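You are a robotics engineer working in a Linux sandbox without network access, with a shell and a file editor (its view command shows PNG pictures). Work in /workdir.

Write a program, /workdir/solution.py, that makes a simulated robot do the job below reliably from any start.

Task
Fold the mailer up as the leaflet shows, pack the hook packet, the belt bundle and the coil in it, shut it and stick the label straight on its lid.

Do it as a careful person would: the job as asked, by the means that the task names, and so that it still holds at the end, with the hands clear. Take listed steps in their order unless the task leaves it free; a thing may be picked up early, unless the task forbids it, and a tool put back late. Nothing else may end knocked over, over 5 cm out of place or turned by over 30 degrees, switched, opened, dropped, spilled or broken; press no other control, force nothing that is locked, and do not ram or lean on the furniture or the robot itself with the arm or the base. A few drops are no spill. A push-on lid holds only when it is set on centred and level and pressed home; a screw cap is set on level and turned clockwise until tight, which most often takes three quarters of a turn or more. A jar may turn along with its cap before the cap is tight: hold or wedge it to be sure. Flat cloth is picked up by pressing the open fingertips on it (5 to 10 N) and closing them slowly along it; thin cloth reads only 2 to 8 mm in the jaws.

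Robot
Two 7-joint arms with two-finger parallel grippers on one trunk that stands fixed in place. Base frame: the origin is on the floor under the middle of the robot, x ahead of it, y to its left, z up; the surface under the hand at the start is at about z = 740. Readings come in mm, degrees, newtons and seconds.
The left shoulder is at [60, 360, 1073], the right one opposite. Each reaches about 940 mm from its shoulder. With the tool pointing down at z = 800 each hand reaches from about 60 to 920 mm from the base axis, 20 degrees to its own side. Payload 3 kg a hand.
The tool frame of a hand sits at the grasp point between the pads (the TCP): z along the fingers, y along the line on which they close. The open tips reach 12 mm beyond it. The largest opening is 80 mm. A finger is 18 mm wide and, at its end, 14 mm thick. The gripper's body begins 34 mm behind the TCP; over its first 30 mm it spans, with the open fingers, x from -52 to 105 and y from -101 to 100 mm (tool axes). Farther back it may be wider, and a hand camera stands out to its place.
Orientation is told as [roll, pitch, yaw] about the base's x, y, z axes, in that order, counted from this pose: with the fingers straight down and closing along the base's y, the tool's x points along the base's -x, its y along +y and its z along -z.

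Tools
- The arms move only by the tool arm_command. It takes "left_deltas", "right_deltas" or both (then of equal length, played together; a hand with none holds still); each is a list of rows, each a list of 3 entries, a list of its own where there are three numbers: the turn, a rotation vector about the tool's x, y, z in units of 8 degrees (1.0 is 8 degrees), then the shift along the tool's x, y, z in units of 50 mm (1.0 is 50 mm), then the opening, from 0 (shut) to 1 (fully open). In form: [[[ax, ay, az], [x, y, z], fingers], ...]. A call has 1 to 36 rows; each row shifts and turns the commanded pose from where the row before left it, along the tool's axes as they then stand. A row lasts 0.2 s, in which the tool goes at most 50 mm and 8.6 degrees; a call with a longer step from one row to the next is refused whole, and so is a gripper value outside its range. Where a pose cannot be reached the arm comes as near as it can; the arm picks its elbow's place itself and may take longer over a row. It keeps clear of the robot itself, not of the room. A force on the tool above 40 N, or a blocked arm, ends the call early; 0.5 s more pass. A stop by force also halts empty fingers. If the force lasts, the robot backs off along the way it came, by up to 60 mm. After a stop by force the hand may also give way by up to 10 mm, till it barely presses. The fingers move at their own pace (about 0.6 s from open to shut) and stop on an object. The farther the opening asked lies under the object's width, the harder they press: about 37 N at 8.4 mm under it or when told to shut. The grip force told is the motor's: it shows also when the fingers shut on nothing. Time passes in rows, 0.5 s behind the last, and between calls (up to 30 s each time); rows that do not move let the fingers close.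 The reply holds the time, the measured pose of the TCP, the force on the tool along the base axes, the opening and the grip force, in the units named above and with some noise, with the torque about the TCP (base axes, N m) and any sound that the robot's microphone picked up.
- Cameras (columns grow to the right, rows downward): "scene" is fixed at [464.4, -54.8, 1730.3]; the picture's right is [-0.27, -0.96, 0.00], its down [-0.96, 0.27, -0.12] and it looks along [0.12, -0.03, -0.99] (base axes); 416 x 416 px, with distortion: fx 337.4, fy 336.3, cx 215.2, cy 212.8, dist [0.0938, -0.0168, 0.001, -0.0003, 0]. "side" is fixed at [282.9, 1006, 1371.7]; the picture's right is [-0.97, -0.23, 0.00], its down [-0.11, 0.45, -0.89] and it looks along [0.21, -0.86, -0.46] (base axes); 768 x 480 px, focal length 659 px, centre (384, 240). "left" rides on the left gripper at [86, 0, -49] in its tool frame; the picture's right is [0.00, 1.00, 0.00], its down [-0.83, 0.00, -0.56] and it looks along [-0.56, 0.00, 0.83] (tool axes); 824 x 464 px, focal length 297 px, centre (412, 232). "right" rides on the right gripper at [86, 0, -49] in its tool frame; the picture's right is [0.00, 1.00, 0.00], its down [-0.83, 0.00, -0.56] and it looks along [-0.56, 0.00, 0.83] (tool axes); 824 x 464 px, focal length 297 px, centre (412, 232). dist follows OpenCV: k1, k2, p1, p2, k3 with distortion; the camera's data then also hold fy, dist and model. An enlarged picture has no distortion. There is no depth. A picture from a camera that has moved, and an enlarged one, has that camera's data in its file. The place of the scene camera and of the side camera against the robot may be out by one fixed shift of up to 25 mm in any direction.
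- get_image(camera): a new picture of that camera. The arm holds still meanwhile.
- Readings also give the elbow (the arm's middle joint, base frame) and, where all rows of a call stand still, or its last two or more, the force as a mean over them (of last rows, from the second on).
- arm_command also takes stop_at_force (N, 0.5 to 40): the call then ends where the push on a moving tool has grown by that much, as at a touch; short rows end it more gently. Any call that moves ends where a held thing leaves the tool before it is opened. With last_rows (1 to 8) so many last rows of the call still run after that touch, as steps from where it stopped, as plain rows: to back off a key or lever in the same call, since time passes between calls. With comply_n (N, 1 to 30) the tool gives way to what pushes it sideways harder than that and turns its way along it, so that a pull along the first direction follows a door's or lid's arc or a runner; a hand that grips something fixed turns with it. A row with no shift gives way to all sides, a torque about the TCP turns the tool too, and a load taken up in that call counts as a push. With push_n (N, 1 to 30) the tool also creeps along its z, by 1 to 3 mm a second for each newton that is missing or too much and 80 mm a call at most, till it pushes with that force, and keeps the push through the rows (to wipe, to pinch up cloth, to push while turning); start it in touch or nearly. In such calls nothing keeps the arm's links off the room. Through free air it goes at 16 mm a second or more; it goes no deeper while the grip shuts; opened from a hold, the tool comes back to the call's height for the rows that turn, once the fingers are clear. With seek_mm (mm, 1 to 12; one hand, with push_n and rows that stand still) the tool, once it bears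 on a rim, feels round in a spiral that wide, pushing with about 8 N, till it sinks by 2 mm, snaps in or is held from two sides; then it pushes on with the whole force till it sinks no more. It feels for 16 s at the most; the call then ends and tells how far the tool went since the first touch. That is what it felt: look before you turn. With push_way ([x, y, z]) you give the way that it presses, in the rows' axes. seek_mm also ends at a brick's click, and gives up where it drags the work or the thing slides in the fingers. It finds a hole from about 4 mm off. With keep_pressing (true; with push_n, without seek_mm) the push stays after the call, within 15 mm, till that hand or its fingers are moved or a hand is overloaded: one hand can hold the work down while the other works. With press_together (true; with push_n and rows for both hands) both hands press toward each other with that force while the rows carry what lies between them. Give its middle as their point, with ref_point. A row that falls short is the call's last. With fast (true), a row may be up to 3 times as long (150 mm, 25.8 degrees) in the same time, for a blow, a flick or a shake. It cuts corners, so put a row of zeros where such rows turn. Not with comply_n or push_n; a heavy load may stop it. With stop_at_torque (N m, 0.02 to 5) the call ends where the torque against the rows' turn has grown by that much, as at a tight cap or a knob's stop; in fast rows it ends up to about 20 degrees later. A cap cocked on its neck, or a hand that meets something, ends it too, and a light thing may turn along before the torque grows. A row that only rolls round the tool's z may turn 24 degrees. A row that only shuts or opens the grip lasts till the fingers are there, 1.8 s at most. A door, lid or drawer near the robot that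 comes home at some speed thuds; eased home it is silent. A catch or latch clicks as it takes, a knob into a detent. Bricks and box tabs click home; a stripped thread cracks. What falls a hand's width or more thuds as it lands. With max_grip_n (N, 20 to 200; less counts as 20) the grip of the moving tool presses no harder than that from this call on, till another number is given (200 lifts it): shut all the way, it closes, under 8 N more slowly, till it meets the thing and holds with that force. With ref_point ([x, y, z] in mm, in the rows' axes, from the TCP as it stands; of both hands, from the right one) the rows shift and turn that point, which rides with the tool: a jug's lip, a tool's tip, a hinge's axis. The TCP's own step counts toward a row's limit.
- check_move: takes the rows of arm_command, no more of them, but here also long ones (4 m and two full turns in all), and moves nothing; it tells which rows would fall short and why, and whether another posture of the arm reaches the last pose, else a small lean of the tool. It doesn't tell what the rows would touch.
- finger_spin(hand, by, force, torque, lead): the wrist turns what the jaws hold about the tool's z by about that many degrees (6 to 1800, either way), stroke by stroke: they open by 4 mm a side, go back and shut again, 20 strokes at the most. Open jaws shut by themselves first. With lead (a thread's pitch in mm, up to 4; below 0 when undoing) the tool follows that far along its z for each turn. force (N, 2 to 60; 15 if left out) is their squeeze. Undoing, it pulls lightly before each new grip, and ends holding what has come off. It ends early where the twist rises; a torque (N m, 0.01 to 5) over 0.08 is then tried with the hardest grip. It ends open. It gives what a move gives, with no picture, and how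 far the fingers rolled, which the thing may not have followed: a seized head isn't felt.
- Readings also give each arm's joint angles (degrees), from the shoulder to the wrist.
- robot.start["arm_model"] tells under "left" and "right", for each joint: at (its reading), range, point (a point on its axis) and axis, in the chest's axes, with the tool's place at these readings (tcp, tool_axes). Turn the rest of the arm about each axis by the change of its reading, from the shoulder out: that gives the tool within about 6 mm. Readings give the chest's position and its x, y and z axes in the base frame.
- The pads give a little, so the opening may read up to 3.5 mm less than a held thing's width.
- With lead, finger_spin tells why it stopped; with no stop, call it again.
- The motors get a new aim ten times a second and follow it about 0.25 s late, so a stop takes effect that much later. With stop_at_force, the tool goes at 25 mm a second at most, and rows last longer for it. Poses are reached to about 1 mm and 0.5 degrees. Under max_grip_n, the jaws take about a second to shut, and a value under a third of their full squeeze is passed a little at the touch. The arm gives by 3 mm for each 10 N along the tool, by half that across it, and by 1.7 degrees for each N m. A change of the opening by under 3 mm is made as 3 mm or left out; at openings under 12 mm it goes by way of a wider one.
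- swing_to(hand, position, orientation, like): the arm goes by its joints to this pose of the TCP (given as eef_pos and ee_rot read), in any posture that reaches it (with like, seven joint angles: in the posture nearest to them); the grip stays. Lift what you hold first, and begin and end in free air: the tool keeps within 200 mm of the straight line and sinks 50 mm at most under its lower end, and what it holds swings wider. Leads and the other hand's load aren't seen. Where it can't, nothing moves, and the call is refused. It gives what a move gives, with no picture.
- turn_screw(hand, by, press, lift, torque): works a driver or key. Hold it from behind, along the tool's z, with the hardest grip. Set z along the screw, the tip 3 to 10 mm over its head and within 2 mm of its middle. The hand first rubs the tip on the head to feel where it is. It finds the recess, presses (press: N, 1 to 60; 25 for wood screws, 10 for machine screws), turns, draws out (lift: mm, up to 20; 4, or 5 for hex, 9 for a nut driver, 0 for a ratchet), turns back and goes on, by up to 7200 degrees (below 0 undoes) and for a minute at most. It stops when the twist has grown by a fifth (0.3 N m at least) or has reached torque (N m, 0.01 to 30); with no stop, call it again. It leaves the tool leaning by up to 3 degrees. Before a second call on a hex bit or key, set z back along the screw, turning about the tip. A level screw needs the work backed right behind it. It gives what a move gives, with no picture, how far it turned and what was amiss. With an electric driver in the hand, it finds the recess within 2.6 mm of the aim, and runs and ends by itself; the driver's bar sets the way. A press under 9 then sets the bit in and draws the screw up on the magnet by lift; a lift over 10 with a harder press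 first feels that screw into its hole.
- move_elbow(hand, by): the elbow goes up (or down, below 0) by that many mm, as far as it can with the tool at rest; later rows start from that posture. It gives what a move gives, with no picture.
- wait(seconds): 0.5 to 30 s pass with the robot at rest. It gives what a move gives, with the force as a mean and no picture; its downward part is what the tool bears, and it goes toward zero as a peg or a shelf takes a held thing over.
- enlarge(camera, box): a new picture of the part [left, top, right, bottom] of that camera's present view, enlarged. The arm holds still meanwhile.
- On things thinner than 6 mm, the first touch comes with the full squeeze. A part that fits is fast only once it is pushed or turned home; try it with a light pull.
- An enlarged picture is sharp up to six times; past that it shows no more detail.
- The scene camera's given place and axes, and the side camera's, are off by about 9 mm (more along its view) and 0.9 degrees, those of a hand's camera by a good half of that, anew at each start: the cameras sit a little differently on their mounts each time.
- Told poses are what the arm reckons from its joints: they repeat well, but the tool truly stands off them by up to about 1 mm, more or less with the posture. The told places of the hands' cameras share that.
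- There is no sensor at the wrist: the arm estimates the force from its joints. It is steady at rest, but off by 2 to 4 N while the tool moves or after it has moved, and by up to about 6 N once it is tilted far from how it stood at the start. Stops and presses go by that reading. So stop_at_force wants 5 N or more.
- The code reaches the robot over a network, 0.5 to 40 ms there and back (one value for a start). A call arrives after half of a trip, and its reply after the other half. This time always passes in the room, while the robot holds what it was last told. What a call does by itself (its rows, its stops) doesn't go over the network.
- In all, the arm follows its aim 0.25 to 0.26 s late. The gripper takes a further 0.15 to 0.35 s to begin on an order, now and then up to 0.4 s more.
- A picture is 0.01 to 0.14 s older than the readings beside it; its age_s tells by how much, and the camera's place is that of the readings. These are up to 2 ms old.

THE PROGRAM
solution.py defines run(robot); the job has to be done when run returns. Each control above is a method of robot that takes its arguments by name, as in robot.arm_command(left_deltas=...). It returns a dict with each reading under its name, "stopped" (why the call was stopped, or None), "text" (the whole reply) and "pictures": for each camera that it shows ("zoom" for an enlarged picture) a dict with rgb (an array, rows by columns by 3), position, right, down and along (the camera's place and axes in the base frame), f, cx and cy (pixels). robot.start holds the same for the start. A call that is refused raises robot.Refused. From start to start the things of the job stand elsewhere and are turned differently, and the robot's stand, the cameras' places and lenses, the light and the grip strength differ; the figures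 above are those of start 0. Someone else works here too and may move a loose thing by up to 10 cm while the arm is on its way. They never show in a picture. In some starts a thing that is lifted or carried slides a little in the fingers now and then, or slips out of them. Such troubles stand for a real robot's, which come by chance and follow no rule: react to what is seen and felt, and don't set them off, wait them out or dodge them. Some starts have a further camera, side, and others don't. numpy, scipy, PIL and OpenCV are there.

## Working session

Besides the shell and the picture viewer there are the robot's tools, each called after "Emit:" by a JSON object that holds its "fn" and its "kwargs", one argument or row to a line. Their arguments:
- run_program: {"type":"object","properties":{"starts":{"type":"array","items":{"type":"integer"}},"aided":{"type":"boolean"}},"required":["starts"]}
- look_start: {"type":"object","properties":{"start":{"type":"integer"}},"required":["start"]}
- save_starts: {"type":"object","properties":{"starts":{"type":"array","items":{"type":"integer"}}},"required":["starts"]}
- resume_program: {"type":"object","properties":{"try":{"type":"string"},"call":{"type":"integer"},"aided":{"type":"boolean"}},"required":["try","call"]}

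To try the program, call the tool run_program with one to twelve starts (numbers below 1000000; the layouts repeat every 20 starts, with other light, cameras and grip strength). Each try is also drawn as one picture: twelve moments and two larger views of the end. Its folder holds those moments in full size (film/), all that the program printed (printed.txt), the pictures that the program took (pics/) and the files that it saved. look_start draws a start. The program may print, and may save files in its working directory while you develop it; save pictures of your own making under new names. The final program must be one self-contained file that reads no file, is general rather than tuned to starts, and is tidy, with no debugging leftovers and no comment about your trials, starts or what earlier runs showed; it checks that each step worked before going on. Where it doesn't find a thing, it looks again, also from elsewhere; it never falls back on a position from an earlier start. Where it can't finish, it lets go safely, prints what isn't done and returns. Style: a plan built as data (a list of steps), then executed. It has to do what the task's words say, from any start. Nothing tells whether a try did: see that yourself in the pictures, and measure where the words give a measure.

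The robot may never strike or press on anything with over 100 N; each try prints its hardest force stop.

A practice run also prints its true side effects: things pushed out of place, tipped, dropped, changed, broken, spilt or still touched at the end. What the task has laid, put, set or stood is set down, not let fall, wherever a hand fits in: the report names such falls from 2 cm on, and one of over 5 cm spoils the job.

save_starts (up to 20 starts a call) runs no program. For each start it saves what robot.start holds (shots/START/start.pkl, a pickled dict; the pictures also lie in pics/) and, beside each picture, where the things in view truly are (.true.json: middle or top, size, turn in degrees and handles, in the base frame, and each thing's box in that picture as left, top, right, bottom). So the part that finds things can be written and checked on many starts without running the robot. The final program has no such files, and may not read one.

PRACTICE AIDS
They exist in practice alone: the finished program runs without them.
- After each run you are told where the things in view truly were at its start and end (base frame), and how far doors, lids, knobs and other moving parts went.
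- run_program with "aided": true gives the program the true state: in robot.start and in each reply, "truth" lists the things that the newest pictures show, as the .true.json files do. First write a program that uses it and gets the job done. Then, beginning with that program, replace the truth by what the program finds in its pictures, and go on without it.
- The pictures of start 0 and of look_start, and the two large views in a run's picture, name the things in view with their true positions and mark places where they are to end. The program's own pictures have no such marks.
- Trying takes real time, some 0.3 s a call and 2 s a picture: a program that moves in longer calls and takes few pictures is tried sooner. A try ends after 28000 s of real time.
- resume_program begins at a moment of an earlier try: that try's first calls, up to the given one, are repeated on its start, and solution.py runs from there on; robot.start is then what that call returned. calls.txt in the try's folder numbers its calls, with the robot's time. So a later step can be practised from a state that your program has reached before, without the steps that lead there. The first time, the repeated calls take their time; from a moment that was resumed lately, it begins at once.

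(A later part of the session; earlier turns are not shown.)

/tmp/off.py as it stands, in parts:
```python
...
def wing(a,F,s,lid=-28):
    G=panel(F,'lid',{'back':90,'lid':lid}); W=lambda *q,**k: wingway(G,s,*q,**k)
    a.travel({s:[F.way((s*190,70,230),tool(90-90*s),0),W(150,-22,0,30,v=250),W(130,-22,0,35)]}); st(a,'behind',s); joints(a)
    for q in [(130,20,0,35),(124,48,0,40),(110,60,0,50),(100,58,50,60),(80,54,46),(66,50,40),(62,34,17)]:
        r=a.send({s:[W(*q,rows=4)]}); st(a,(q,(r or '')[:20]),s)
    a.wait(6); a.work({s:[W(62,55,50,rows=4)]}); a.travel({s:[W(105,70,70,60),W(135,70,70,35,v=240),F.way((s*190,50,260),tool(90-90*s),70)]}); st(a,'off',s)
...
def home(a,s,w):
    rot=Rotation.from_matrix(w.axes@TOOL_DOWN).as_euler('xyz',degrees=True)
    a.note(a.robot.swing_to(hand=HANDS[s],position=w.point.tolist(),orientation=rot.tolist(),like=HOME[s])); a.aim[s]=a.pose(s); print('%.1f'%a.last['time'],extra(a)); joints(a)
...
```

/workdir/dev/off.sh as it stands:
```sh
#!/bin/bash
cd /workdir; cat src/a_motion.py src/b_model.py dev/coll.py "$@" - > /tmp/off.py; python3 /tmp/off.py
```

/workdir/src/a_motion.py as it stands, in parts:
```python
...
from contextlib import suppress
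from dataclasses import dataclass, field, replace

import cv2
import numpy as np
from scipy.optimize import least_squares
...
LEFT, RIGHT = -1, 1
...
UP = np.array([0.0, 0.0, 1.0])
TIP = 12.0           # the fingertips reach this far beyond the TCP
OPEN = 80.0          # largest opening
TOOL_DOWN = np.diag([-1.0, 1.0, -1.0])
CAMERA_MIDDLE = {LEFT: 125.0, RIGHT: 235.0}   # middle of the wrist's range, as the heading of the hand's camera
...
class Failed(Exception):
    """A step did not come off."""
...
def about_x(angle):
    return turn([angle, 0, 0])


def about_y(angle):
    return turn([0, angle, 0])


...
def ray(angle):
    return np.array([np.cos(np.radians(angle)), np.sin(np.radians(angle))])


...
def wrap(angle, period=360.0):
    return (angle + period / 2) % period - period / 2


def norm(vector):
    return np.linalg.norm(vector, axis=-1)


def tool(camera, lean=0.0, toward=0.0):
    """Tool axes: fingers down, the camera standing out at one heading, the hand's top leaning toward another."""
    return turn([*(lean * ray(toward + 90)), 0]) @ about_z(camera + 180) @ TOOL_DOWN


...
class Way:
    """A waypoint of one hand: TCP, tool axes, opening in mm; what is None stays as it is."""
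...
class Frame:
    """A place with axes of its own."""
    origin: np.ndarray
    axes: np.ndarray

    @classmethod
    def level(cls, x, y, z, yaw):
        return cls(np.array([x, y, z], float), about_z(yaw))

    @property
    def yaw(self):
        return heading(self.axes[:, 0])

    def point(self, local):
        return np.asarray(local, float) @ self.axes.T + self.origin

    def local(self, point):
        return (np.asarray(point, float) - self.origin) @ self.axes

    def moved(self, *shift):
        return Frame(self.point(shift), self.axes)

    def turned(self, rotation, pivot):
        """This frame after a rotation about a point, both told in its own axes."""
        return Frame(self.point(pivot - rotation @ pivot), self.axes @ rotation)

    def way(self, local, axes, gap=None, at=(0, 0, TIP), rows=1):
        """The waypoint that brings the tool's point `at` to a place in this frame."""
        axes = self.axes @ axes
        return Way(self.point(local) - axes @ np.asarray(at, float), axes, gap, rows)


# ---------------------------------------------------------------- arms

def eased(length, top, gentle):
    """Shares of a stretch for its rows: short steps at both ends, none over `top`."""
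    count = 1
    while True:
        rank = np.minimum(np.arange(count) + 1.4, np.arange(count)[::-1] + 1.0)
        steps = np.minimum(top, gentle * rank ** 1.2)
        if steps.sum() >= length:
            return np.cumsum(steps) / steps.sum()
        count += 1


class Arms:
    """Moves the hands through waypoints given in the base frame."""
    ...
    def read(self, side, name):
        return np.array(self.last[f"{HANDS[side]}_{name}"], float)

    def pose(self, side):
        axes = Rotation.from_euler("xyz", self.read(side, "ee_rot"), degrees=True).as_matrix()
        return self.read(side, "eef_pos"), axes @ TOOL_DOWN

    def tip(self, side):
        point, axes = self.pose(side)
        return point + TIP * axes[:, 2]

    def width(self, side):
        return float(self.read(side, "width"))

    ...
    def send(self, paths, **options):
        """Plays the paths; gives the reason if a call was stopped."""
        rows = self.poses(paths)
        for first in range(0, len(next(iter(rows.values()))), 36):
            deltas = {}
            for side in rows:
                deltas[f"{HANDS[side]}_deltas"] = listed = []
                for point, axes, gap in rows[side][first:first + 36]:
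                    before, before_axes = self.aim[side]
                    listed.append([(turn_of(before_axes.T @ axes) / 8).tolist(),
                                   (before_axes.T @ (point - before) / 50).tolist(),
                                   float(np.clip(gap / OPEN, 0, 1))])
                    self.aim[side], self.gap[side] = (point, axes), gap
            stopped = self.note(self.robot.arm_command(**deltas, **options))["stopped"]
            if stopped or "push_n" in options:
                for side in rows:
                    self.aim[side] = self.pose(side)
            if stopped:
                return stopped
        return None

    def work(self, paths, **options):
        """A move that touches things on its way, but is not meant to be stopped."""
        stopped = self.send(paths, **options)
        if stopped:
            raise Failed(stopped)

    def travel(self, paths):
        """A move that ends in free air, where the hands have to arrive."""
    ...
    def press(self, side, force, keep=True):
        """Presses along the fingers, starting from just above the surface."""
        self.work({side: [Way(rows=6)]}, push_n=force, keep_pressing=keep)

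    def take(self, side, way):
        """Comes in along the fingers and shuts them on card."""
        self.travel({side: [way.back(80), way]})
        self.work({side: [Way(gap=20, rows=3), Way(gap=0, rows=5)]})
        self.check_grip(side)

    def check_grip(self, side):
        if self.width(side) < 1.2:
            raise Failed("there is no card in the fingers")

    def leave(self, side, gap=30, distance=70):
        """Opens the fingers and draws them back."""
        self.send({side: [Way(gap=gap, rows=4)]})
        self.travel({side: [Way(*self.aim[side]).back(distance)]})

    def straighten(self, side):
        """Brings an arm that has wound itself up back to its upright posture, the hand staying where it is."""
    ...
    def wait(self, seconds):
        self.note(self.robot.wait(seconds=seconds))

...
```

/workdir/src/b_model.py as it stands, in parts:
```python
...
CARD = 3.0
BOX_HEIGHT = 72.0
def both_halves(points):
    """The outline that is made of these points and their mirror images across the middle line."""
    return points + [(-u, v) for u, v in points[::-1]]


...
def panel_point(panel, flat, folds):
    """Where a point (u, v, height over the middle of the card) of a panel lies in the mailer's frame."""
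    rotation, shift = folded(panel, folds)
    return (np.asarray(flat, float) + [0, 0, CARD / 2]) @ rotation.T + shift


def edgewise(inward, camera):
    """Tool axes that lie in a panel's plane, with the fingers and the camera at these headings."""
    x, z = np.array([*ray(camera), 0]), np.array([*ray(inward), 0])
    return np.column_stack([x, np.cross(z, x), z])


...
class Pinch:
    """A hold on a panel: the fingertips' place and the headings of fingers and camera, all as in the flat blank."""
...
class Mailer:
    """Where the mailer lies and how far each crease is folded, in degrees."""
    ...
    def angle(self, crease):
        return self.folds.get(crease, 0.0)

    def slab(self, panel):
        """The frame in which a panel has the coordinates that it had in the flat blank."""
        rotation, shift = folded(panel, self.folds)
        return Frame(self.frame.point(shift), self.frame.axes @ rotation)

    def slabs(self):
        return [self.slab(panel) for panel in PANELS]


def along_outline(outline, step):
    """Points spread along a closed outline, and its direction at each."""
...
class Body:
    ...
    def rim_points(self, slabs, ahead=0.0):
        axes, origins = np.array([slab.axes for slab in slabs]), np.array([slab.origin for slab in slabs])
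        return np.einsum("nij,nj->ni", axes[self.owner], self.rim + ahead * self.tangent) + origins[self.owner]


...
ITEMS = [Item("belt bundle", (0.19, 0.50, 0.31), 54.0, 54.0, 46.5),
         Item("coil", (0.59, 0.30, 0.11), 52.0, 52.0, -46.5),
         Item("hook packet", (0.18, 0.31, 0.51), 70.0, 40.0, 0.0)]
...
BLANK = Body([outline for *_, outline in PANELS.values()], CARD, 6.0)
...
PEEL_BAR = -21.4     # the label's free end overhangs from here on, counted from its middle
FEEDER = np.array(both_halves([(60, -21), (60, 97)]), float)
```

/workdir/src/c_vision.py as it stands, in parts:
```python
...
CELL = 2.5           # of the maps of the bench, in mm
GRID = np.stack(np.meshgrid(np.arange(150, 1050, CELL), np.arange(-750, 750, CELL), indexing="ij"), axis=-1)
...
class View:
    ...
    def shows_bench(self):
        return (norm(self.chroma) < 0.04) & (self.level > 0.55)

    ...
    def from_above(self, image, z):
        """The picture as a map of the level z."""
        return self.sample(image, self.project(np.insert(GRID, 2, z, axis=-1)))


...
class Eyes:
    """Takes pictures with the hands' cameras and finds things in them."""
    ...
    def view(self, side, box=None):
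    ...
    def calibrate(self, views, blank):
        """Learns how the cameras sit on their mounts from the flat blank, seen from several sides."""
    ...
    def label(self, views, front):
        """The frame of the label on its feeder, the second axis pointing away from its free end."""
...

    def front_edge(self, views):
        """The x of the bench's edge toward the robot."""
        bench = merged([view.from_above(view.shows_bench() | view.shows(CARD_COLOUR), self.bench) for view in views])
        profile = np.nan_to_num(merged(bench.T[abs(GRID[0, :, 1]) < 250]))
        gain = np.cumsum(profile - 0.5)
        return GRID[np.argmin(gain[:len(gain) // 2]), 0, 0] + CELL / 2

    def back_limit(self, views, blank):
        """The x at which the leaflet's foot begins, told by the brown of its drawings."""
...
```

```bash
cd /workdir; python3 - <<'E'
p='src/b_model.py'; s=open(p).read()
s=s.replace('''FEEDER = np.array(both_halves([(60, -21), (60, 97)]), float)''','''FEEDER = np.array(both_halves([(30, -45), (60, -21), (60, 97)]), float)   # with the label, in the label's frame''')
open(p,'w').write(s)
p='src/a_motion.py'; s=open(p).read()
s=s.replace('''        return Way(self.point(local) - axes @ np.asarray(at, float), axes, gap, rows)
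''','''        return Way(self.point(local) - axes @ np.asarray(at, float), axes, gap, rows)

    def carrying(self, way, goal, rows=1):
        """Where a waypoint that rides with this frame comes when the frame moves to a goal."""
        return goal.way(self.local(way.point), self.axes.T @ way.axes, at=(0, 0, 0), rows=rows)


def lookout(frame, target, camera, tilt, distance):
    """The waypoint from which the hand's camera, tilted off the vertical toward a heading, looks at a target."""
    return frame.way(target, tool(camera, 34 - tilt, camera + 180), OPEN, at=CAMERA + distance * CAMERA_AXIS)


def finger_way(frame, finger, local, axes, gap, up=0.0, rows=1):
    """Places the inner face of the finger on the side -1 or 1 of the frame's second axis, `up` above its tip."""
    return frame.way(local, axes, gap, at=(0, finger * np.sign(axes[1, 1]) * gap / 2, TIP - up), rows=rows)
''')
s=s.replace('''TOOL_DOWN = np.diag''','''NEAR, FAR = -1, 1
CAMERA, CAMERA_AXIS = np.array([86.0, 0.0, -49.0]), np.array([-0.56, 0.0, 0.83])
TOOL_DOWN = np.diag''')
s=s.replace('''    def take(self, side, way):''','''    def bear_down(self, side, give=5.5):
        """Lowers a hand until its arm gives by so many mm, at about 3 N each; returns the pose in which it rests."""
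        for _ in range(4):
            point = self.aim[side][0]
            missing = give - (self.pose(side)[0] - point)[2]
            if missing < 1:
                break
            self.work({side: [Way(point - missing * UP, rows=4)]})
        return Way(self.aim[side][0] + give * UP, self.aim[side][1])

    def take(self, side, way):''')
open(p,'w').write(s)
E
cat > src/d_job.py <<'E'


# ---------------------------------------------------------------- the bench and what is on it

BENCH = 740.0
ROBOT_FRONT = 185.0  # the blank must not come nearer to the robot
OVERHANG = 11.0      # of the blank over the bench's edge, where its front wall is lifted
MIDDLE = 40.0        # from the middle of the base toward the lid: the point that the blank is turned about
SURVEY = [(520, 130, 90, 22), (420, 190, 0, 25), (620, 190, 180, 25), (400, 400, 0, 25), (650, 380, 180, 25)]

# Rectangles ((u from, to), (v from, to)) in the mailer's frame.
BLANK_ZONES = [((-250, 250), (-54, 54)), ((-150, 150), (-122, 210)), ((-88, 88), (210, 291))]
HAND_ZONES = [((0, 300), (-130, 150)), ((0, 420), (-40, 45))]   # where the right hand is as low as the feeder
WORK_ZONE = ((-300, 300), (-500, 300))                          # where no loose thing may lie


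def distance_to(zone, frame, points):
    """How far points on the bench lie from a rectangle of a frame; below zero inside it."""
    low, high = np.transpose(zone)
    local = (points[..., :2] - frame.origin[:2]) @ frame.axes[:2, :2]
    beyond = np.maximum(low - local, local - high)
    return norm(np.maximum(beyond, 0)) + np.minimum(beyond.max(axis=-1), 0)


class Job:
    """What is known of the bench and of the things on it."""

    def __init__(self, robot):
        self.arms = Arms(robot)
        self.eyes = Eyes(self.arms, BENCH)
        self.mailer = self.label = self.feeder = None
        self.items, self.packed, self.doubts = {}, set(), {}
        self.edge = self.back = self.bare = self.spot = None
        self.labelled = False

    @property
    def place(self):
        """Where the mailer is worked on."""
        return self.eyes.level(*self.spot, -90)

    @property
    def flat_place(self):
        """The same as long as the lid lies flat and needs room."""
        return self.eyes.level(min(self.spot[0], self.back - 300), self.spot[1], -90)

    @property
    def edge_place(self):
        return self.eyes.level(self.edge - OVERHANG + 122, self.spot[1], -90)

    def expect(self, folds, doubt=12.0):
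        """Notes what creases should now be like; the next look measures them."""
        self.mailer.folds.update(folds)
        self.doubts.update(dict.fromkeys(folds, doubt))

    def views(self, ways):
        self.arms.travel({side: [way] for side, way in ways.items()})
        for side in ways:
            self.arms.straighten(side)
        return [self.eyes.view(side) for side in ways]

    def look(self):
        """Draws both hands back to the mailer's sides and finds it anew."""
        middle, views = self.eyes.level(*self.mailer.frame.point((0, MIDDLE, 0))[:2], -90), []
        for swing in (0, 35, -35):
            views += self.views({side: lookout(middle, (0, 0, 45), 90 - side * (90 + swing), 48, 430)
                                 for side in HANDS})
            if self.find_mailer(views):
                return
        raise Failed("the mailer is not to be found")

    def find_mailer(self, views):
        mailer, share = self.eyes.mailer(views, self.mailer, self.doubts)
        if share < 0.6:
            flat = self.mailer.angle("back") < 20 and self.eyes.blank(views)
            guess = Mailer(flat.frame, self.mailer.folds) if flat else self.mailer
            mailer, share = self.eyes.mailer(views, guess, self.doubts, 6.0 if flat else 50.0)
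        if share >= 0.6:
            self.mailer, self.doubts = mailer, {}
        return share >= 0.6

    def crowding(self, frame, zones, margin=30.0):
        """Grows as these zones of a frame come within the margin of the feeder."""
        return max(0.0, margin - min(distance_to(zone, frame, self.feeder).min() for zone in zones)) ** 2

    def blank_crowding(self, frame):
        """Grows as the flat blank comes near the feeder, the leaflet or the robot."""
        x = frame.point([(u, v, 0) for us, vs in BLANK_ZONES for u in us for v in vs])[:, 0]
        return self.crowding(frame, BLANK_ZONES) + max(0.0, x.max() + 10 - self.back, ROBOT_FRONT - x.min()) ** 2

    def let_go(self):
        """Opens both hands and lifts them clear, wherever they are."""
        arms = self.arms
        for side in HANDS:
            arms.aim[side] = arms.pose(side)
            if arms.tip(side)[2] < self.eyes.bench + 220:
                arms.send({side: [Way(gap=min(OPEN, arms.width(side) + 20), rows=4)]})
                clear = Way(*arms.aim[side]).back(50)
                arms.send({side: [clear, Way(np.array([*clear.point[:2], self.eyes.bench + 260]))]})


def survey(job):
    """Finds the blank, the things to pack, the label and the bounds of the free bench."""
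    eyes, views = job.eyes, []
    for count, (x, y, camera, tilt) in enumerate(SURVEY, 1):
        views += job.views({side: lookout(eyes.level(x, -side * y, 0), (0, 0, 0), -side * camera, tilt, 420)
                            for side in HANDS})
        blank = count >= 3 and eyes.blank(views)
        job.mailer = blank and eyes.calibrate(views, blank)
        if job.mailer:
            job.edge, job.back, job.bare = eyes.front_edge(views), eyes.back_limit(views, job.mailer), eyes.bare(views)
            job.label = eyes.label(views, job.edge)
            job.items = {item: eyes.item(views, item) for item in ITEMS}
            if job.label and all(job.items.values()):
                job.feeder = job.label.point(np.insert(along_outline(FEEDER, 20)[0], 2, 0, axis=1))
                job.spot = choose_spot(job)
                return
    raise Failed("not everything was found")


def choose_spot(job):
    """The work place nearest to the middle at which blank and hands keep clear of the feeder."""
    def cost(spot):
        job.spot = spot
        return (job.crowding(job.place, HAND_ZONES, 15) + job.crowding(job.edge_place, BLANK_ZONES)
                + job.crowding(job.flat_place, BLANK_ZONES) + 0.2 * abs(spot[0] - 480) + 0.1 * abs(spot[1]))

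    nearest = max(460, job.edge + 115)
    return min(((x, y) for x in nearest + np.arange(0, 50, 10) for y in range(-20, 220, 10)), key=cost)


# ---------------------------------------------------------------- sliding the flat blank

CORNER = np.array([159.0, 69.5])   # of a shut hand that stands between an ear and a side wall


@dataclass(frozen=True)
class Cage:
    """Shut fingers in two opposite inner corners of the blank; the right hand's corner has these signs of u and v."""
    u: int
    v: int

    def way(self, side, frame, slack, z, rows=1):
        corner = side * (CORNER + slack) * (self.u, self.v)
        return frame.way((*corner, z), tool(90 - 90 * side * self.u), 0, rows=rows)

    def cost(self, job, frames):
        """Low if the hands stay side by side and clear of the feeder while the blank goes through these frames."""
        zones = [np.sort(np.array(zone) * [[side * self.u], [side * self.v]])
                 for side in HANDS for zone in (((109, 190), (-32, 171)), ((190, 264), (54, 85)))]
        apart = np.array([-2 * frame.axes[1, :2] @ (CORNER * (self.u, self.v)) for frame in frames])
        return (sum(job.crowding(frame, zones, 15) for frame in frames)
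                + 100 * (np.maximum(110 - apart, 0) ** 2).sum() - 0.05 * apart.min())


CAGES = [Cage(u, v) for u in (1, -1) for v in (1, -1)]


def between(job, poses, step):
    """Frames of the blank along straight legs between poses (x, y, yaw) of its middle, a step apart at most."""
    legs = [np.linspace(start, end, int(norm((end - start) * (1, 1, 5.6)) / step) + 2)[1:]
            for start, end in zip(np.array(poses), np.array(poses[1:]))]
    return [job.eyes.level(*pose).moved(0, -MIDDLE, 0) for pose in np.vstack([poses[:1], *legs])]


def plan_slide(job):
    """The strokes, as (cage, poses), that take the blank to a free place, turn it there and bring it to the edge."""
    start, goal = [(*frame.point((0, MIDDLE, 0))[:2], wrap(frame.yaw + 90) - 90)
                   for frame in (job.mailer.frame, job.edge_place)]
    regrip = np.clip(start[2], -178, -2)

    def plan(centre):
        strokes = [[start, (*centre, start[2]), (*centre, -90), goal]]
        if abs(start[2] - regrip) > 5:
            strokes = [[start, (*centre, start[2]), (*centre, regrip)], [(*centre, regrip), (*centre, -90), goal]]
        total, chosen = 0.3 * (norm(np.subtract(centre, start[:2])) + norm(np.subtract(centre, goal[:2]))), []
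        for poses in strokes:
            frames = between(job, poses, 70)
            costs = {cage: cage.cost(job, frames) for cage in CAGES}
            chosen.append((min(costs, key=costs.get), poses))
            total += min(costs.values()) + sum(map(job.blank_crowding, frames))
        return total, chosen

    centres = [start[:2], goal[:2]] + [(x, y) for x in range(420, 640, 35) for y in range(-120, 240, 40)]
    return min(map(plan, centres), key=lambda option: option[0])[1]


def at_edge(job):
    frame, goal = job.mailer.frame, job.edge_place
    u, v, _ = goal.local(frame.point((FRONT_PINCH.spot[0], -122, 0)))
    return abs(u - FRONT_PINCH.spot[0]) < 15 and abs(v + 122) < 4 and abs(wrap(frame.yaw - goal.yaw)) < 4


def slide_blank(job):
    """Makes the next stroke of the blank's way to the bench's edge."""
    arms, eyes = job.arms, job.eyes
    cage, poses = plan_slide(job)[0]
    start, *frames = between(job, poses, 11.5)
    arms.travel({side: [cage.way(side, start, 9, z) for z in (140, 9)] for side in HANDS})
    seen, share = eyes.mailer([eyes.view(side) for side in HANDS], job.mailer, {})
    if share < 0.5 or norm(seen.frame.origin - start.origin) > 6:
        raise Failed("the blank is not between the fingers")
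    arms.work({side: [cage.way(side, start, 7, -2.5, rows=9)] for side in HANDS})
    touches = [arms.tip(side)[2] for side in HANDS]
    if np.ptp(touches) > 2:
        raise Failed("a finger stands on the blank")
    eyes.bench, z = np.mean(touches), np.mean(touches) - start.origin[2] + 0.7
    job.mailer.frame = frames[-1]
    arms.work({side: [cage.way(side, start, 7, z), cage.way(side, start, 0, z, rows=3)]
               + [cage.way(side, frame, 0, z) for frame in frames] + [Way(rows=2)] for side in HANDS})
    arms.travel({side: [cage.way(side, frames[-1], 5, height) for height in (z + 1, 140)] for side in HANDS})


# ---------------------------------------------------------------- the things to pack

CARRY = 26.0         # things are carried this low, to be safe if they slip


def in_the_way(job):
    """A test for points on the bench: would a thing there be hit by the blank or by the hands that fold it?"""
    frames = [frame for _, poses in plan_slide(job) for frame in between(job, poses, 50)]

    def test(points, margin=0.0):
        swept = np.min([distance_to(zone, frame, points) for frame in frames for zone in BLANK_ZONES], axis=0)
        return (swept < 50 + margin) | (distance_to(WORK_ZONE, job.place, points) < margin)
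    return test


def way_is_clear(job):
    return not in_the_way(job)(np.array([frame.origin for frame in job.items.values()])).any()


def clear_the_way(job):
    """Moves the things that are in the way to the nearest bare places on the left."""
    arms, blocked = job.arms, in_the_way(job)
    cells = GRID[::4, ::4]
    roomy = cv2.distanceTransform(np.uint8(job.bare), cv2.DIST_L2, 5)[::4, ::4] * CELL > 45
    places = cells[roomy & (cells[..., 0] < min(700, job.back - 80)) & (cells[..., 1] > job.spot[1])]
    places = places[~blocked(places, 12.0)]
    for item in sorted(ITEMS, key=lambda item: -job.items[item].origin[1]):
        if blocked(job.items[item].origin):
            frame = pick(job, item)
            room = np.min([norm(places - job.items[other].origin[:2]) for other in ITEMS if other != item], axis=0)
            goal = min(zip(norm(places - frame.origin[:2]) + 10 * np.maximum(105 - room, 0), map(tuple, places)))[1]
            job.items[item] = goal = job.eyes.level(*goal, frame.yaw)
            held = Way(*arms.aim[LEFT])
            arms.travel({LEFT: [frame.carrying(held, goal)]})
            check_item(job, item)
            arms.work({LEFT: [frame.carrying(held, goal.moved(0, 0, 0.5 - CARRY), rows=8)]})
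            arms.leave(LEFT, item.width + 18, 60)


def grip_axes(job, item, frame):
    """Upright tool axes across an item, such that the fingers have room and the hand keeps off the mailer."""
    others = np.array([job.items[other].origin for other in ITEMS if other != item])

    def cost(camera):
        hand = job.eyes.level(*frame.origin[:2], camera)
        fingers = distance_to(((-9, 9), (-item.width / 2 - 25, item.width / 2 + 25)), hand, others).min() - 35
        standing = BLANK.rim_points(job.mailer.slabs())
        standing = standing[standing[:, 2] > job.eyes.bench + 35]
        body = min(distance_to(zone, hand, standing).min(initial=100)
                   for zone in (((-50, 31), (-101, 101)), ((0, 105), (-16, 16))))
        return max(0, 10 - fingers) + max(0, 20 - body) + 0.02 * abs(camera - 135)

    cameras = range(0, 250, 15) if item.round else [frame.yaw + turns * 180 for turns in (-1, 0, 1, 2)]
    return tool(min((camera for camera in cameras if -10 <= camera <= 260), key=cost))


def search_item(job, item):
    """Looks for an item around the place where it last was."""
    around, views = job.eyes.level(*job.items[item].origin[:2], 0), []
    for camera in (90, 180, 10):
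        views += job.views({LEFT: lookout(around, (0, 0, 0), camera, 22, 380)})
        frame = job.eyes.item(views, item)
        if frame:
            return frame
    raise Failed(f"the {item.name} is not to be found")


def pick(job, item):
    """Lifts an item a little with the left hand; gives the frame in which it lay."""
    arms, frame, gap = job.arms, job.items[item], item.width + 22
    for _ in range(4):
        hand = Frame(frame.origin, grip_axes(job, item, frame) @ TOOL_DOWN)
        arms.travel({LEFT: [hand.way((0, 0, z), TOOL_DOWN, OPEN) for z in (120, 55)]})
        seen = job.eyes.item([job.eyes.view(LEFT)], item)
        settled = seen and norm(seen.origin - frame.origin) < 20
        job.items[item] = frame = seen or search_item(job, item)
        if settled:
            hand = Frame(frame.origin, grip_axes(job, item, frame) @ TOOL_DOWN)
            arms.travel({LEFT: [hand.way((0, 0, 30), TOOL_DOWN, gap)]})
            arms.work({LEFT: [hand.way((0, 0, item.grip), TOOL_DOWN, rows=7), Way(gap=0, rows=5),
                              hand.way((0, 0, item.grip + CARRY), TOOL_DOWN, rows=3)]})
            check_item(job, item)
            return frame
    raise Failed(f"the {item.name} does not stay where it is seen")


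def check_item(job, item):
    if abs(job.arms.width(LEFT) - item.width) > 6:
        raise Failed(f"the {item.name} is not in the fingers")


def pack(job, item):
    """Sets an item down in the mailer; a round one is then nudged toward its side wall."""
    arms, frame, side = job.arms, job.mailer.frame, np.sign(item.place)
    axes, z = about_y(-15 * side) @ tool(-90), 17 if side else 28

    def way(u, height, gap=None, rows=1):
        return frame.way((u, 2, height), axes, gap, rows=rows)

    pick(job, item)
    job.items[item] = job.eyes.level(*frame.point((-240, -5, 0))[:2], frame.yaw + 90)
    arms.travel({LEFT: [frame.way((-240, -5, item.grip + CARRY), tool(-90))]})
    check_item(job, item)
    arms.travel({LEFT: [frame.way((-200, -5, 105), tool(-90)), way(0.6 * item.place, 105), way(0.8 * item.place, 70)]})
    arms.work({LEFT: [way(item.place, z, rows=8), Way(gap=item.width + 6, rows=4)]})
    if side:
        arms.work({LEFT: [way(item.place + 3 * side, z + 1, item.width - 8, 4),
                          way(item.place - 2 * side, z + 4, item.width + 4, 3)]})
    arms.travel({LEFT: [way(0.8 * item.place, 70), way(0.6 * item.place, 110), frame.way((0, 5, 150), tool(-90), OPEN)]})
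    seen = job.eyes.item([job.eyes.view(LEFT)], item, CARD)
    if seen and (abs(frame.local(seen.origin)[:2]) < (80, 35)).all():
        job.packed.add(item)
        job.items[item] = seen
E
cat > src/e_steps.py <<'E'


# ---------------------------------------------------------------- front and back walls

FRONT_PINCH = Pinch("front", (36, -103), 90, 0)
WING_PINCH = Pinch(("wing", LEFT), (-129, 185), -25, -115)
FLAP_PINCH = Pinch("flap", (52, 270), -90, 0)
FRONT_HOLDS = {side: Pinch("front", (70 * side, -102), 90 + 15 * side, 90 - 75 * side) for side in HANDS}


def closing(start, end=0):
    """Openings for shutting the hand in steps, so that one finger can be kept in place meanwhile."""
    return [*np.arange(start - 10, end + 15, -10.0), end]


def lift_front(job):
    """Gets the flat front wall into the right hand.

    A finger reaches down past the overhanging edge and lifts it while the left hand backs the blank's far end;
    the hand then leans until the edge rests on that finger, and shuts."""
    arms, frame, place = job.arms, job.mailer.frame, job.flat_place

    def stop(frame, slack, z, rows=1):
        return frame.way((-106 - max(slack, 0), 222 + slack, z), tool(-90, 12, -90), 0, at=(9, 0, TIP), rows=rows)

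    def lip(frame, slack, z, lean, depth, gap=OPEN, rows=1):
        spot = (FRONT_PINCH.spot[0], -122 - slack, z)
        return finger_way(frame, NEAR, spot, tool(0, lean, -90), gap, depth, rows)

    arms.travel({LEFT: [stop(frame, 8, z) for z in (130, 6)], RIGHT: [lip(frame, 6, z, 10, 6) for z in (130, 12)]})
    arms.work({LEFT: [stop(frame, 6, -0.5, 5), stop(frame, -7.5, -0.5, 6)],
               RIGHT: [lip(frame, 5, 0, 10, 6), lip(frame, 0, 0, 10, 6)]})
    arms.work({RIGHT: [lip(frame, -1, 50, 20, 6, rows=7)]})
    job.mailer.frame = place
    arms.work({LEFT: [stop(frame, -7.5, 1), stop(place, -7.5, 1, 14)], RIGHT: [Way(), lip(place, -1, 50, 48, 6)]})
    arms.work({RIGHT: [lip(place, -1, 50, 48, 20, rows=6)]})
    arms.work({RIGHT: [lip(place, -1, 49, 48, 20, gap, 3) for gap in closing(OPEN)] + [Way(rows=4)]})
    arms.travel({LEFT: [stop(place, 15, 5), stop(place, 15, 150), place.way((-260, 120, 220), tool(-130))]})
    arms.check_grip(RIGHT)


def fold_front(job):
    """Folds the front wall well over, so that it springs back to nearly upright."""
    arms, place = job.arms, job.flat_place
    if job.mailer.angle("front") > 28:
        arms.take(RIGHT, FRONT_PINCH.way(job.mailer.frame, job.mailer.folds, 60))
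    elif at_edge(job):
        lift_front(job)
    else:
        return slide_blank(job)
    job.mailer.frame = place
    job.expect({"front": 77})
    arms.work({RIGHT: [FRONT_PINCH.way(place, {"front": angle}, rows=3) for angle in (60, 75, 90, 105, 118, 128)]})
    arms.wait(9)
    arms.work({RIGHT: [FRONT_PINCH.way(place, {"front": angle}, rows=2) for angle in (110, 95, 80)]})
    arms.leave(RIGHT, 40)


def wing_way(frame, back, lid, wing=0, gap=0, rows=3):
    return WING_PINCH.way(frame, {"back": back, "lid": lid, ("wing", LEFT): wing}, gap, rows)


def presser(frame, z, rows=1):
    """The open right hand on the flat right side of the blank."""
    return frame.way((215, 0, z), tool(0), 66, rows=rows)


def lift_wing(job):
    """The right hand tilts the blank by its front wall, so that the left hand can take the flat lid by a wing."""
    arms, frame, front = job.arms, job.flat_place, {"front": job.mailer.angle("front")}
    arms.take(RIGHT, FRONT_PINCH.way(job.mailer.frame, front, 50))
    job.mailer.frame = frame
    rolled, pitched = frame.turned(about_y(12), (175, 0, 0)), frame.turned(about_x(18), (0, -54, 0))
    arms.work({RIGHT: [FRONT_PINCH.way(frame, front), FRONT_PINCH.way(rolled, front, rows=6)]})
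    arms.take(LEFT, wing_way(rolled.moved(0, 0, -8), 0, 0, 20, OPEN, 1))
    arms.work({LEFT: [wing_way(pitched, 0, 0, 25, rows=8)], RIGHT: [FRONT_PINCH.way(pitched, front)]})
    arms.leave(RIGHT, 40, 60)
    arms.travel({RIGHT: [presser(frame, 110), presser(frame, 50)]})
    arms.work({LEFT: [wing_way(frame.moved(0, 4, 0), 30, 0, 25, rows=8)], RIGHT: [presser(frame, 6)]})


def fold_back(job):
    """Swings the lid over by its wing until the back wall takes a set, and bends the lid back meanwhile."""
    arms, start = job.arms, job.mailer.angle("back")
    if start < 30:
        lift_wing(job)
    frame = job.mailer.frame
    arms.travel({RIGHT: [presser(frame, z) for z in ((150, 10) if start >= 30 else (10,))]})
    arms.work({RIGHT: [presser(frame, -3, 7)]})
    arms.press(RIGHT, 28)
    if start >= 30:
        arms.take(LEFT, WING_PINCH.way(frame, job.mailer.folds, 70))
    job.expect({"back": 83, "lid": -32, ("back ear", LEFT): -14, ("back ear", RIGHT): -14})
    inward = 1.0
    for stroke in ([(45, 0, 12), (60, -3), (75, -3), (90, -12)], [(110, -30)], [(122, -42)], [(131, -51)],
                   [(139, -58)], [(146, -60)], [(152, -62)]):
        ways = [wing_way(frame.moved(0, *(-inward * ray(folds[0]))), *folds) for folds in stroke if folds[0] > start]
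        arms.work({LEFT: ways})
        back = stroke[-1][0]
        strain = (frame.local(arms.pose(LEFT)[0]) - frame.local(arms.aim[LEFT][0]))[1:] @ ray(back) - 1
        if back <= 90:
            inward -= strain
        elif back < 140:
            frame = frame.moved(0, np.clip(strain / ray(back)[0], -6, 6), 0)
        elif arms.read(LEFT, "contact_force")[2] > 23:
            break
    arms.wait(9)
    arms.work({LEFT: [wing_way(frame, *folds) for folds in ((120, -42), (100, -32), (86, -24))]})
    arms.leave(LEFT, 30, 60)
    arms.travel({RIGHT: [presser(frame, 140)]})


# ---------------------------------------------------------------- ears and side walls

def hold_front(job, side):
    """Takes the front wall, stands it upright at the work place and presses it down; gives the hand's pose."""
    arms, hold, upright = job.arms, FRONT_HOLDS[side], {"front": 90}
    arms.take(side, hold.way(job.mailer.frame, job.mailer.folds, 50))
    arms.work({side: [hold.way(job.mailer.frame, upright, rows=2), hold.way(job.place, upright, rows=2)]})
    job.mailer.frame = job.place
    job.doubts.update(dict.fromkeys(("front", "back", "lid"), 6.0))
    return arms.bear_down(side)


def hook(frame, side, u, v, z, gap=70, rows=1):
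    """The hand reaching in from one side, leaning far out; its far finger is at v."""
    return finger_way(frame, FAR, (side * u, v, z), tool(90 + 90 * side, 50, 90 - 90 * side), gap, rows=rows)


def nudge_back(job, side):
    """Draws a back wall that leans outward upright again by the lid's wing."""
    arms, frame = job.arms, job.place
    if job.mailer.angle("back") < 81:
        behind = panel_point("lid", (0, 170, 0), job.mailer.folds)[1] + 30
        above = hook(frame, side, 200, 20, 170)
        arms.travel({side: [above, hook(frame, side, 200, behind, 110), hook(frame, side, 139, behind, 103)]})
        arms.work({side: [hook(frame, side, 139, 90, 103, rows=3), hook(frame, side, 139, 62, 103, rows=4)]})
        arms.travel({side: [hook(frame, side, 139, 110, 103), hook(frame, side, 200, 110, 120), above]})
        job.expect({"back": 84}, 6.0)


def hook_back_ear(job, side):
    """Brings a back ear out from under the lid's wing."""
    arms, frame = job.arms, job.place
    arms.travel({side: [hook(frame, side, u, 95, z) for u, z in ((200, 110), (185, 40), (133, 20))]})
    arms.work({side: [hook(frame, side, u, v, 20, gap, 3) for u, v, gap in ((133, 56, 70), (127, 38, 50), (116, 24, 30))]
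               + [Way(rows=5)]})
    arms.travel({side: [hook(frame, side, *place, 30) for place in ((135, 45, 20), (185, 45, 60), (200, 30, 120))]})


def push_ear(job, side, end, wall):
    """Sweeps an ear far over with the shut fingers, so that it springs back to square."""
    arms, frame = job.arms, job.place
    ear = ("back ear" if end == FAR else "front ear", side)

    def way(angle, out=0, up=0, rows=1):
        lean = np.interp(angle, [-25, 0, 45, 110], [38, 33, 20, 5]) if end == FAR else 0
        height = np.interp(angle, [30, 110], [40, 35]) if end == FAR else 36
        radius = np.interp(angle, [0, 60, 90, 120], [37, 33, 35, 31])
        axes = about_y(side * np.interp(angle, [60, 120], [0, 4])) @ tool(-90, lean, -90)
        touch = panel_point(ear, (side * (100 + radius), end * (54 + height), -CARD / 2),
                            {"front": wall, "back": wall, ear: angle})
        corner = (end * np.interp(angle, [75, 105], [9, -9]), -side * np.sign(axes[0, 1]) * 14, TIP)
        return frame.way(touch + [side * out, 0, up], axes, 0, at=corner, rows=rows)

    first, last = (15, 154) if end == FAR else (-16, 158)
    job.expect({ear: 90})
    arms.travel({side: [way(first, 30, 70), way(first, 25)]})
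    arms.work({side: [way(angle, rows=2) for angle in (first, 30, 60, 80, 100, 120, 140, last)]})
    arms.wait(6)
    arms.travel({side: [way(130), way(105), way(105, 45), way(105, 70, 80)]})


def fold_ears(job, side):
    hold_front(job, -side)
    nudge_back(job, side)
    if job.mailer.angle(("front ear", side)) < 75:
        push_ear(job, side, NEAR, 90)
    if job.mailer.angle(("back ear", side)) < 30:
        hook_back_ear(job, side)
    if job.mailer.angle(("back ear", side)) < 75:
        push_ear(job, side, FAR, 79)
    job.arms.leave(-side)


def leading(frame, side, u, z, lean=0, gap=70, rows=3):
    """The hand across a side of the mailer; the place is that of the outer corner of its inner finger."""
    axes = about_y(side * lean) @ tool(-90)
    return frame.way((side * u, -3, z), axes, gap, at=(0, -side * np.sign(axes[0, 1]) * (gap / 2 + 14), TIP), rows=rows)


def fold_side(job, side):
    """Rolls a side over the ears: one finger lifts and pushes it in, the hand squeezes it and the palm locks it."""
    arms, frame = job.arms, job.place
    held = hold_front(job, -side)
    nudge_back(job, side)
    arms.travel({side: [leading(frame, side, 270, 130, 20, rows=1)]})
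    arms.work({-side: [frame.carrying(held, frame.turned(about_y(-12 * side), (-155 * side, 0, 0)), 6)]})
    arms.travel({side: [leading(frame, side, 262, 60, 20, rows=1)]})
    arms.work({side: [leading(frame, side, 231, 60, 20)]})
    arms.work({side: [leading(frame, side, 211, 63, 20)], -side: [replace(held, rows=8)]})
    arms.bear_down(-side)
    job.expect({(panel, side): 90 for panel in ("outer", "top", "inner")})
    arms.work({side: [leading(frame, side, *place) for place in (
        (188, 88, 18), (158, 106, 13), (125, 116, 8), (98, 118, 4), (72, 110), (54, 90), (48, 70), (48, 55))]})
    for u, z, gap in ((48, 42, 55), (56, 33, 42), (70, 29, 24)):
        arms.send({side: [leading(frame, side, u, z, gap=gap), Way(rows=2)]})
    arms.send({-side: [replace(held, gap=20, rows=4)]})
    for z, gap in ((31, 7), (20, 7), (13, 7), (13, 20)):
        arms.send({side: [frame.way((side * 99.7, -3, z), tool(-90), gap, rows=5), Way(rows=2)]})
    arms.travel({side: [frame.way((side * 99.7, -3, 120), tool(-90))], -side: [held.back(70)]})


# ---------------------------------------------------------------- the lid

def hold_side(job):
    """The left hand takes the left wall, squares the mailer at the work place and presses it down."""
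    def way(frame, gap, rows=1):
        return frame.way((-99.7, -27, 54), tool(-90, 32, -90), gap, rows=rows)

    job.arms.take(LEFT, way(job.mailer.frame, 40))
    job.arms.work({LEFT: [way(job.place, 0, 2)]})
    job.mailer.frame = job.place
    job.doubts["lid"] = 10.0
    job.arms.bear_down(LEFT, 6.5)


def fold_wing(job, side):
    """Pushes a wing forward from behind, then squeezes it against the lid so that it springs back to square."""
    arms = job.arms
    if side == LEFT:
        hold_front(job, RIGHT)
    else:
        hold_side(job)
    lid = Mailer(job.place, {"back": 90, "lid": min(job.mailer.angle("lid"), -22)}).slab("lid")

    def way(u, ahead, gap, slant=70, v=184, rows=4):
        """The leading finger's outer face stands `ahead` of the lid; the fingers slant inward from along the lid."""
        axes = edgewise(-90 - side * slant, -90 + side * (90 - slant))
        return lid.way((side * u, v, CARD / 2 + ahead - 14 - gap / 2), axes, gap, rows=rows)

    above = job.place.way((side * 190, 60, 250), tool(90 - 90 * side), 0)
    job.expect({("wing", side): 93, "lid": -16})
    arms.travel({side: [above, way(155, -22, 0, 30, 250, 1), way(140, -22, 0, 35, rows=1)]})
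    arms.work({side: [way(*place) for place in ((138, 20, 0, 35), (128, 48, 0, 40), (110, 60, 0, 50), (100, 58, 50, 60),
                                                (80, 54, 46), (66, 50, 40), (62, 34, 17))]})
    arms.wait(6)
    arms.work({side: [way(62, 55, 50)]})
    arms.travel({side: [way(105, 70, 70, 60, rows=1), way(135, 70, 70, 35, 240, 1), replace(above, gap=70)]})
    arms.leave(-side)


def fold_flap(job):
    arms, frame = job.arms, job.place

    def way(lid, flap, gap=0, rows=3):
        return FLAP_PINCH.way(frame, {"back": 90, "lid": lid, "flap": flap}, gap, rows)

    hold_side(job)
    arms.travel({RIGHT: [frame.way((120, 100, 290), tool(0), 70)]})
    arms.take(RIGHT, FLAP_PINCH.way(frame, job.mailer.folds, 70))
    job.expect({"flap": 43, "lid": -15})
    arms.work({RIGHT: [way(-42, 35), way(-45, 70), way(-45, 100)]})
    arms.wait(3)
    arms.work({RIGHT: [way(-38, 58)]})
    arms.leave(RIGHT, 30, 50)
    arms.leave(LEFT)


def shut_lid(job):
    """Takes lid and flap in the open fork of the fingers, leads the flap in behind the front wall and presses home."""
    arms, frame = job.arms, job.place

    def fork(lid, flap, gap, lean, off=0, rows=3):
        spot = panel_point("flap", (52, 263, -CARD / 2 - off), {"back": 90, "lid": lid, "flap": flap})
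        return finger_way(frame, NEAR, spot, tool(0, lean, -90), gap, rows=rows)

    def heel(lid, gap, lean, rows=3):
        spot = panel_point("lid", (52, 193, -CARD / 2), {"back": 90, "lid": lid})
        return finger_way(frame, FAR, spot, tool(0, lean, -90), gap, rows=rows)

    hold_side(job)
    arms.travel({RIGHT: [frame.way((52, 130, 290), tool(0, -20, -90), 55), fork(-38, 55, 55, -32, 30, 1)]})
    arms.work({RIGHT: [fork(lid, flap, 55, -32) for lid, flap in ((-33, 57), (-22, 70), (-12, 88), (-5, 105), (-2, 120))]
               + [fork(-2, 120, 38, -32, rows=4)]})
    arms.leave(LEFT, 40, 60)
    arms.travel({LEFT: [frame.way((-260, -100, 220), tool(-110))]})
    job.expect({"lid": 92, "flap": 88})
    arms.work({RIGHT: [fork(lid, 120, 38, lid - 30) for lid in (15, 30, 42, 49, 54, 60, 66)]})
    arms.work({RIGHT: [heel(66, 48, 24, 4), heel(69, 78, 8, 4)]})
    arms.work({RIGHT: [heel(lid, 78, 0) for lid in (78, 86, 92, 95)]})
    arms.wait(10)
    arms.travel({RIGHT: [Way(arms.aim[RIGHT][0] + 90 * UP)]})


# ---------------------------------------------------------------- the label

LABEL_PLACE = 20.0   # right of the middle of the lid, as on the leaflet


def peel_label(job):
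    """Bends the label's free end up with one finger, pinches it and peels it off the feeder."""
    arms, eyes = job.arms, job.eyes
    job.label = label = eyes.label(job.views({RIGHT: lookout(job.label, (0, 0, 0), 0, 30, 200)}), job.edge)
    if not label:
        raise Failed("there is no label on the feeder")

    def way(v, z, gap=40, rows=2):
        return finger_way(label, NEAR, (0, v, z), tool(0, 22, -90), gap, 14, rows)

    arms.travel({RIGHT: [way(-70, 100), way(-54, 0)]})
    arms.work({RIGHT: [way(*((PEEL_BAR, 0) + 22.5 * ray(180 - angle))) for angle in (0, 20, 40, 60)]
               + [way(-28, 25, gap) for gap in (40, 30, 20, 10, 0)] + [Way(rows=3)]})
    arms.work({RIGHT: [way(-15, 45, 0, 4), way(-5, 70, 0, 4), way(-10, 130, 0, 6)]})


def lay_label(job):
    """Rolls the hanging label out on the lid from its far end, holds it down to free the finger, and dabs it on."""
    arms, lid = job.arms, job.mailer.frame.moved(LABEL_PLACE, 0, BOX_HEIGHT)

    def way(finger, v, z, lean, gap=0, rows=3):
        return finger_way(lid, finger, (0, v, z), tool(0, lean, -90), gap, rows=rows)

    arms.travel({RIGHT: [way(NEAR, -5, 110, 45, rows=1)]})
    arms.work({RIGHT: [way(NEAR, *place) for place in ((-5, 60, 45), (-9, 53, 45), (-14, 47, 45), (-18, 40, 45),
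                                                      (-21.7, 29, 45), (-22.5, 20, 30), (-23.4, 14, 12), (-24, 10, -6))]})
    arms.send({RIGHT: [way(NEAR, -24, 10, -6, gap, 2) for gap in (8, 16, 24)] + [Way(rows=2)]})
    arms.work({RIGHT: [way(FAR, 0, z, -6, 24, 4) for z in (1, -4)]})
    arms.work({RIGHT: [way(FAR, 0, -4, -6, gap, 2) for gap in range(28, 68, 4)]})
    arms.travel({RIGHT: [way(FAR, 0, 45, -6, 64, 1)]})
    for v in (-32, -11, 13, 35):
        above, down = (lid.way((0, v, z), tool(0), 20, rows=rows) for z, rows in ((8, 2), (-4, 6)))
        arms.work({RIGHT: [above, down, above]})
    arms.travel({RIGHT: [lid.way((0, 0, 100), tool(0), OPEN)]})


def stick_label(job):
    peel_label(job)
    lay_label(job)
    job.labelled = True
E
cat > src/f_plan.py <<'E'


# ---------------------------------------------------------------- the plan

@dataclass
class Step:
    """Something to do, the check that it is done, and how often to try."""
    name: str
    act: Callable
    done: Callable
    tries: int = 3


def folded_to(least, *creases):
    return lambda job: all(job.mailer.angle(crease) >= least for crease in creases)


PLAN = [
    Step("find everything", survey, lambda job: job.spot is not None, tries=2),
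    Step("move the loose things aside", clear_the_way, way_is_clear, tries=5),
    Step("slide the blank to the bench's edge", slide_blank, at_edge, tries=6),
    Step("fold the front wall up", fold_front, folded_to(65, "front"), tries=6),
    Step("fold the back wall up", fold_back, folded_to(72, "back")),
    *[Step(f"fold the {HANDS[side]} ears in", partial(fold_ears, side=side),
           folded_to(75, ("front ear", side), ("back ear", side))) for side in (LEFT, RIGHT)],
    *[Step(f"roll and lock the {HANDS[side]} wall", partial(fold_side, side=side),
           folded_to(82, ("outer", side))) for side in (RIGHT, LEFT)],
    *[Step(f"pack the {item.name}", partial(pack, item=item),
           lambda job, item=item: item in job.packed, tries=4) for item in ITEMS],
    *[Step(f"fold the {HANDS[side]} wing in", partial(fold_wing, side=side),
           folded_to(84, ("wing", side))) for side in (LEFT, RIGHT)],
    Step("fold the tuck flap", fold_flap, folded_to(32, "flap")),
    Step("shut the lid", shut_lid, folded_to(85, "lid")),
    Step("stick the label on", stick_label, lambda job: job.labelled, tries=2),
]


def carry_out(job, step):
    """Acts and looks until the step's check holds; raises Failed if it never does."""
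    for _ in range(step.tries):
        if step.done(job):
            return
        try:
            step.act(job)
        except (Failed, job.arms.robot.Refused) as reason:
            print(f"Trouble at '{step.name}': {reason}")
            job.let_go()
        if job.mailer:
            job.look()
    if not step.done(job):
        raise Failed("the check does not hold")


def run(robot):
    job = Job(robot)
    for index, step in enumerate(PLAN):
        try:
            carry_out(job, step)
        except (Failed, robot.Refused) as reason:
            job.let_go()
            print(f"Gave up ({reason}). Not done: {'; '.join(rest.name for rest in PLAN[index:])}.")
            return
    print("The mailer is folded, packed, shut and labelled.")
E
python3 - <<'E'
p='/workdir/src/a_motion.py'; s=open(p).read()
s=s.replace("from dataclasses import dataclass, field, replace\n","from dataclasses import dataclass, field, replace\nfrom functools import partial\nfrom typing import Callable\n")
s=s.replace('''        """Plays the paths; gives the reason if a call was stopped."""
        rows = self.poses(paths)''','''        """Plays the paths; gives the reason if a call was stopped."""
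        rows = self.poses(paths)''')
s=s.replace("pivot - rotation @ pivot","np.subtract(pivot, rotation @ pivot)")
open(p,'w').write(s)
p='/workdir/src/b_model.py'; s=open(p).read()
s=s.replace('''    @property
    def body(self):''','''    @property
    def grip(self):
        """The height of the fingertips over the item's foot."""
        return 4.0 if self.round else 7.0

    @property
    def body(self):''')
open(p,'w').write(s)
p='/workdir/src/c_vision.py'; s=open(p).read()
s=s.replace('''    def front_edge(self, views):''','''    def bare(self, views):
        """The map of where nothing lies on the bench."""
        return np.any([view.from_above(view.shows_bench(), self.bench) > 0.5 for view in views], axis=0)

    def front_edge(self, views):''')
open(p,'w').write(s)
E
```

```text
(no output)
```

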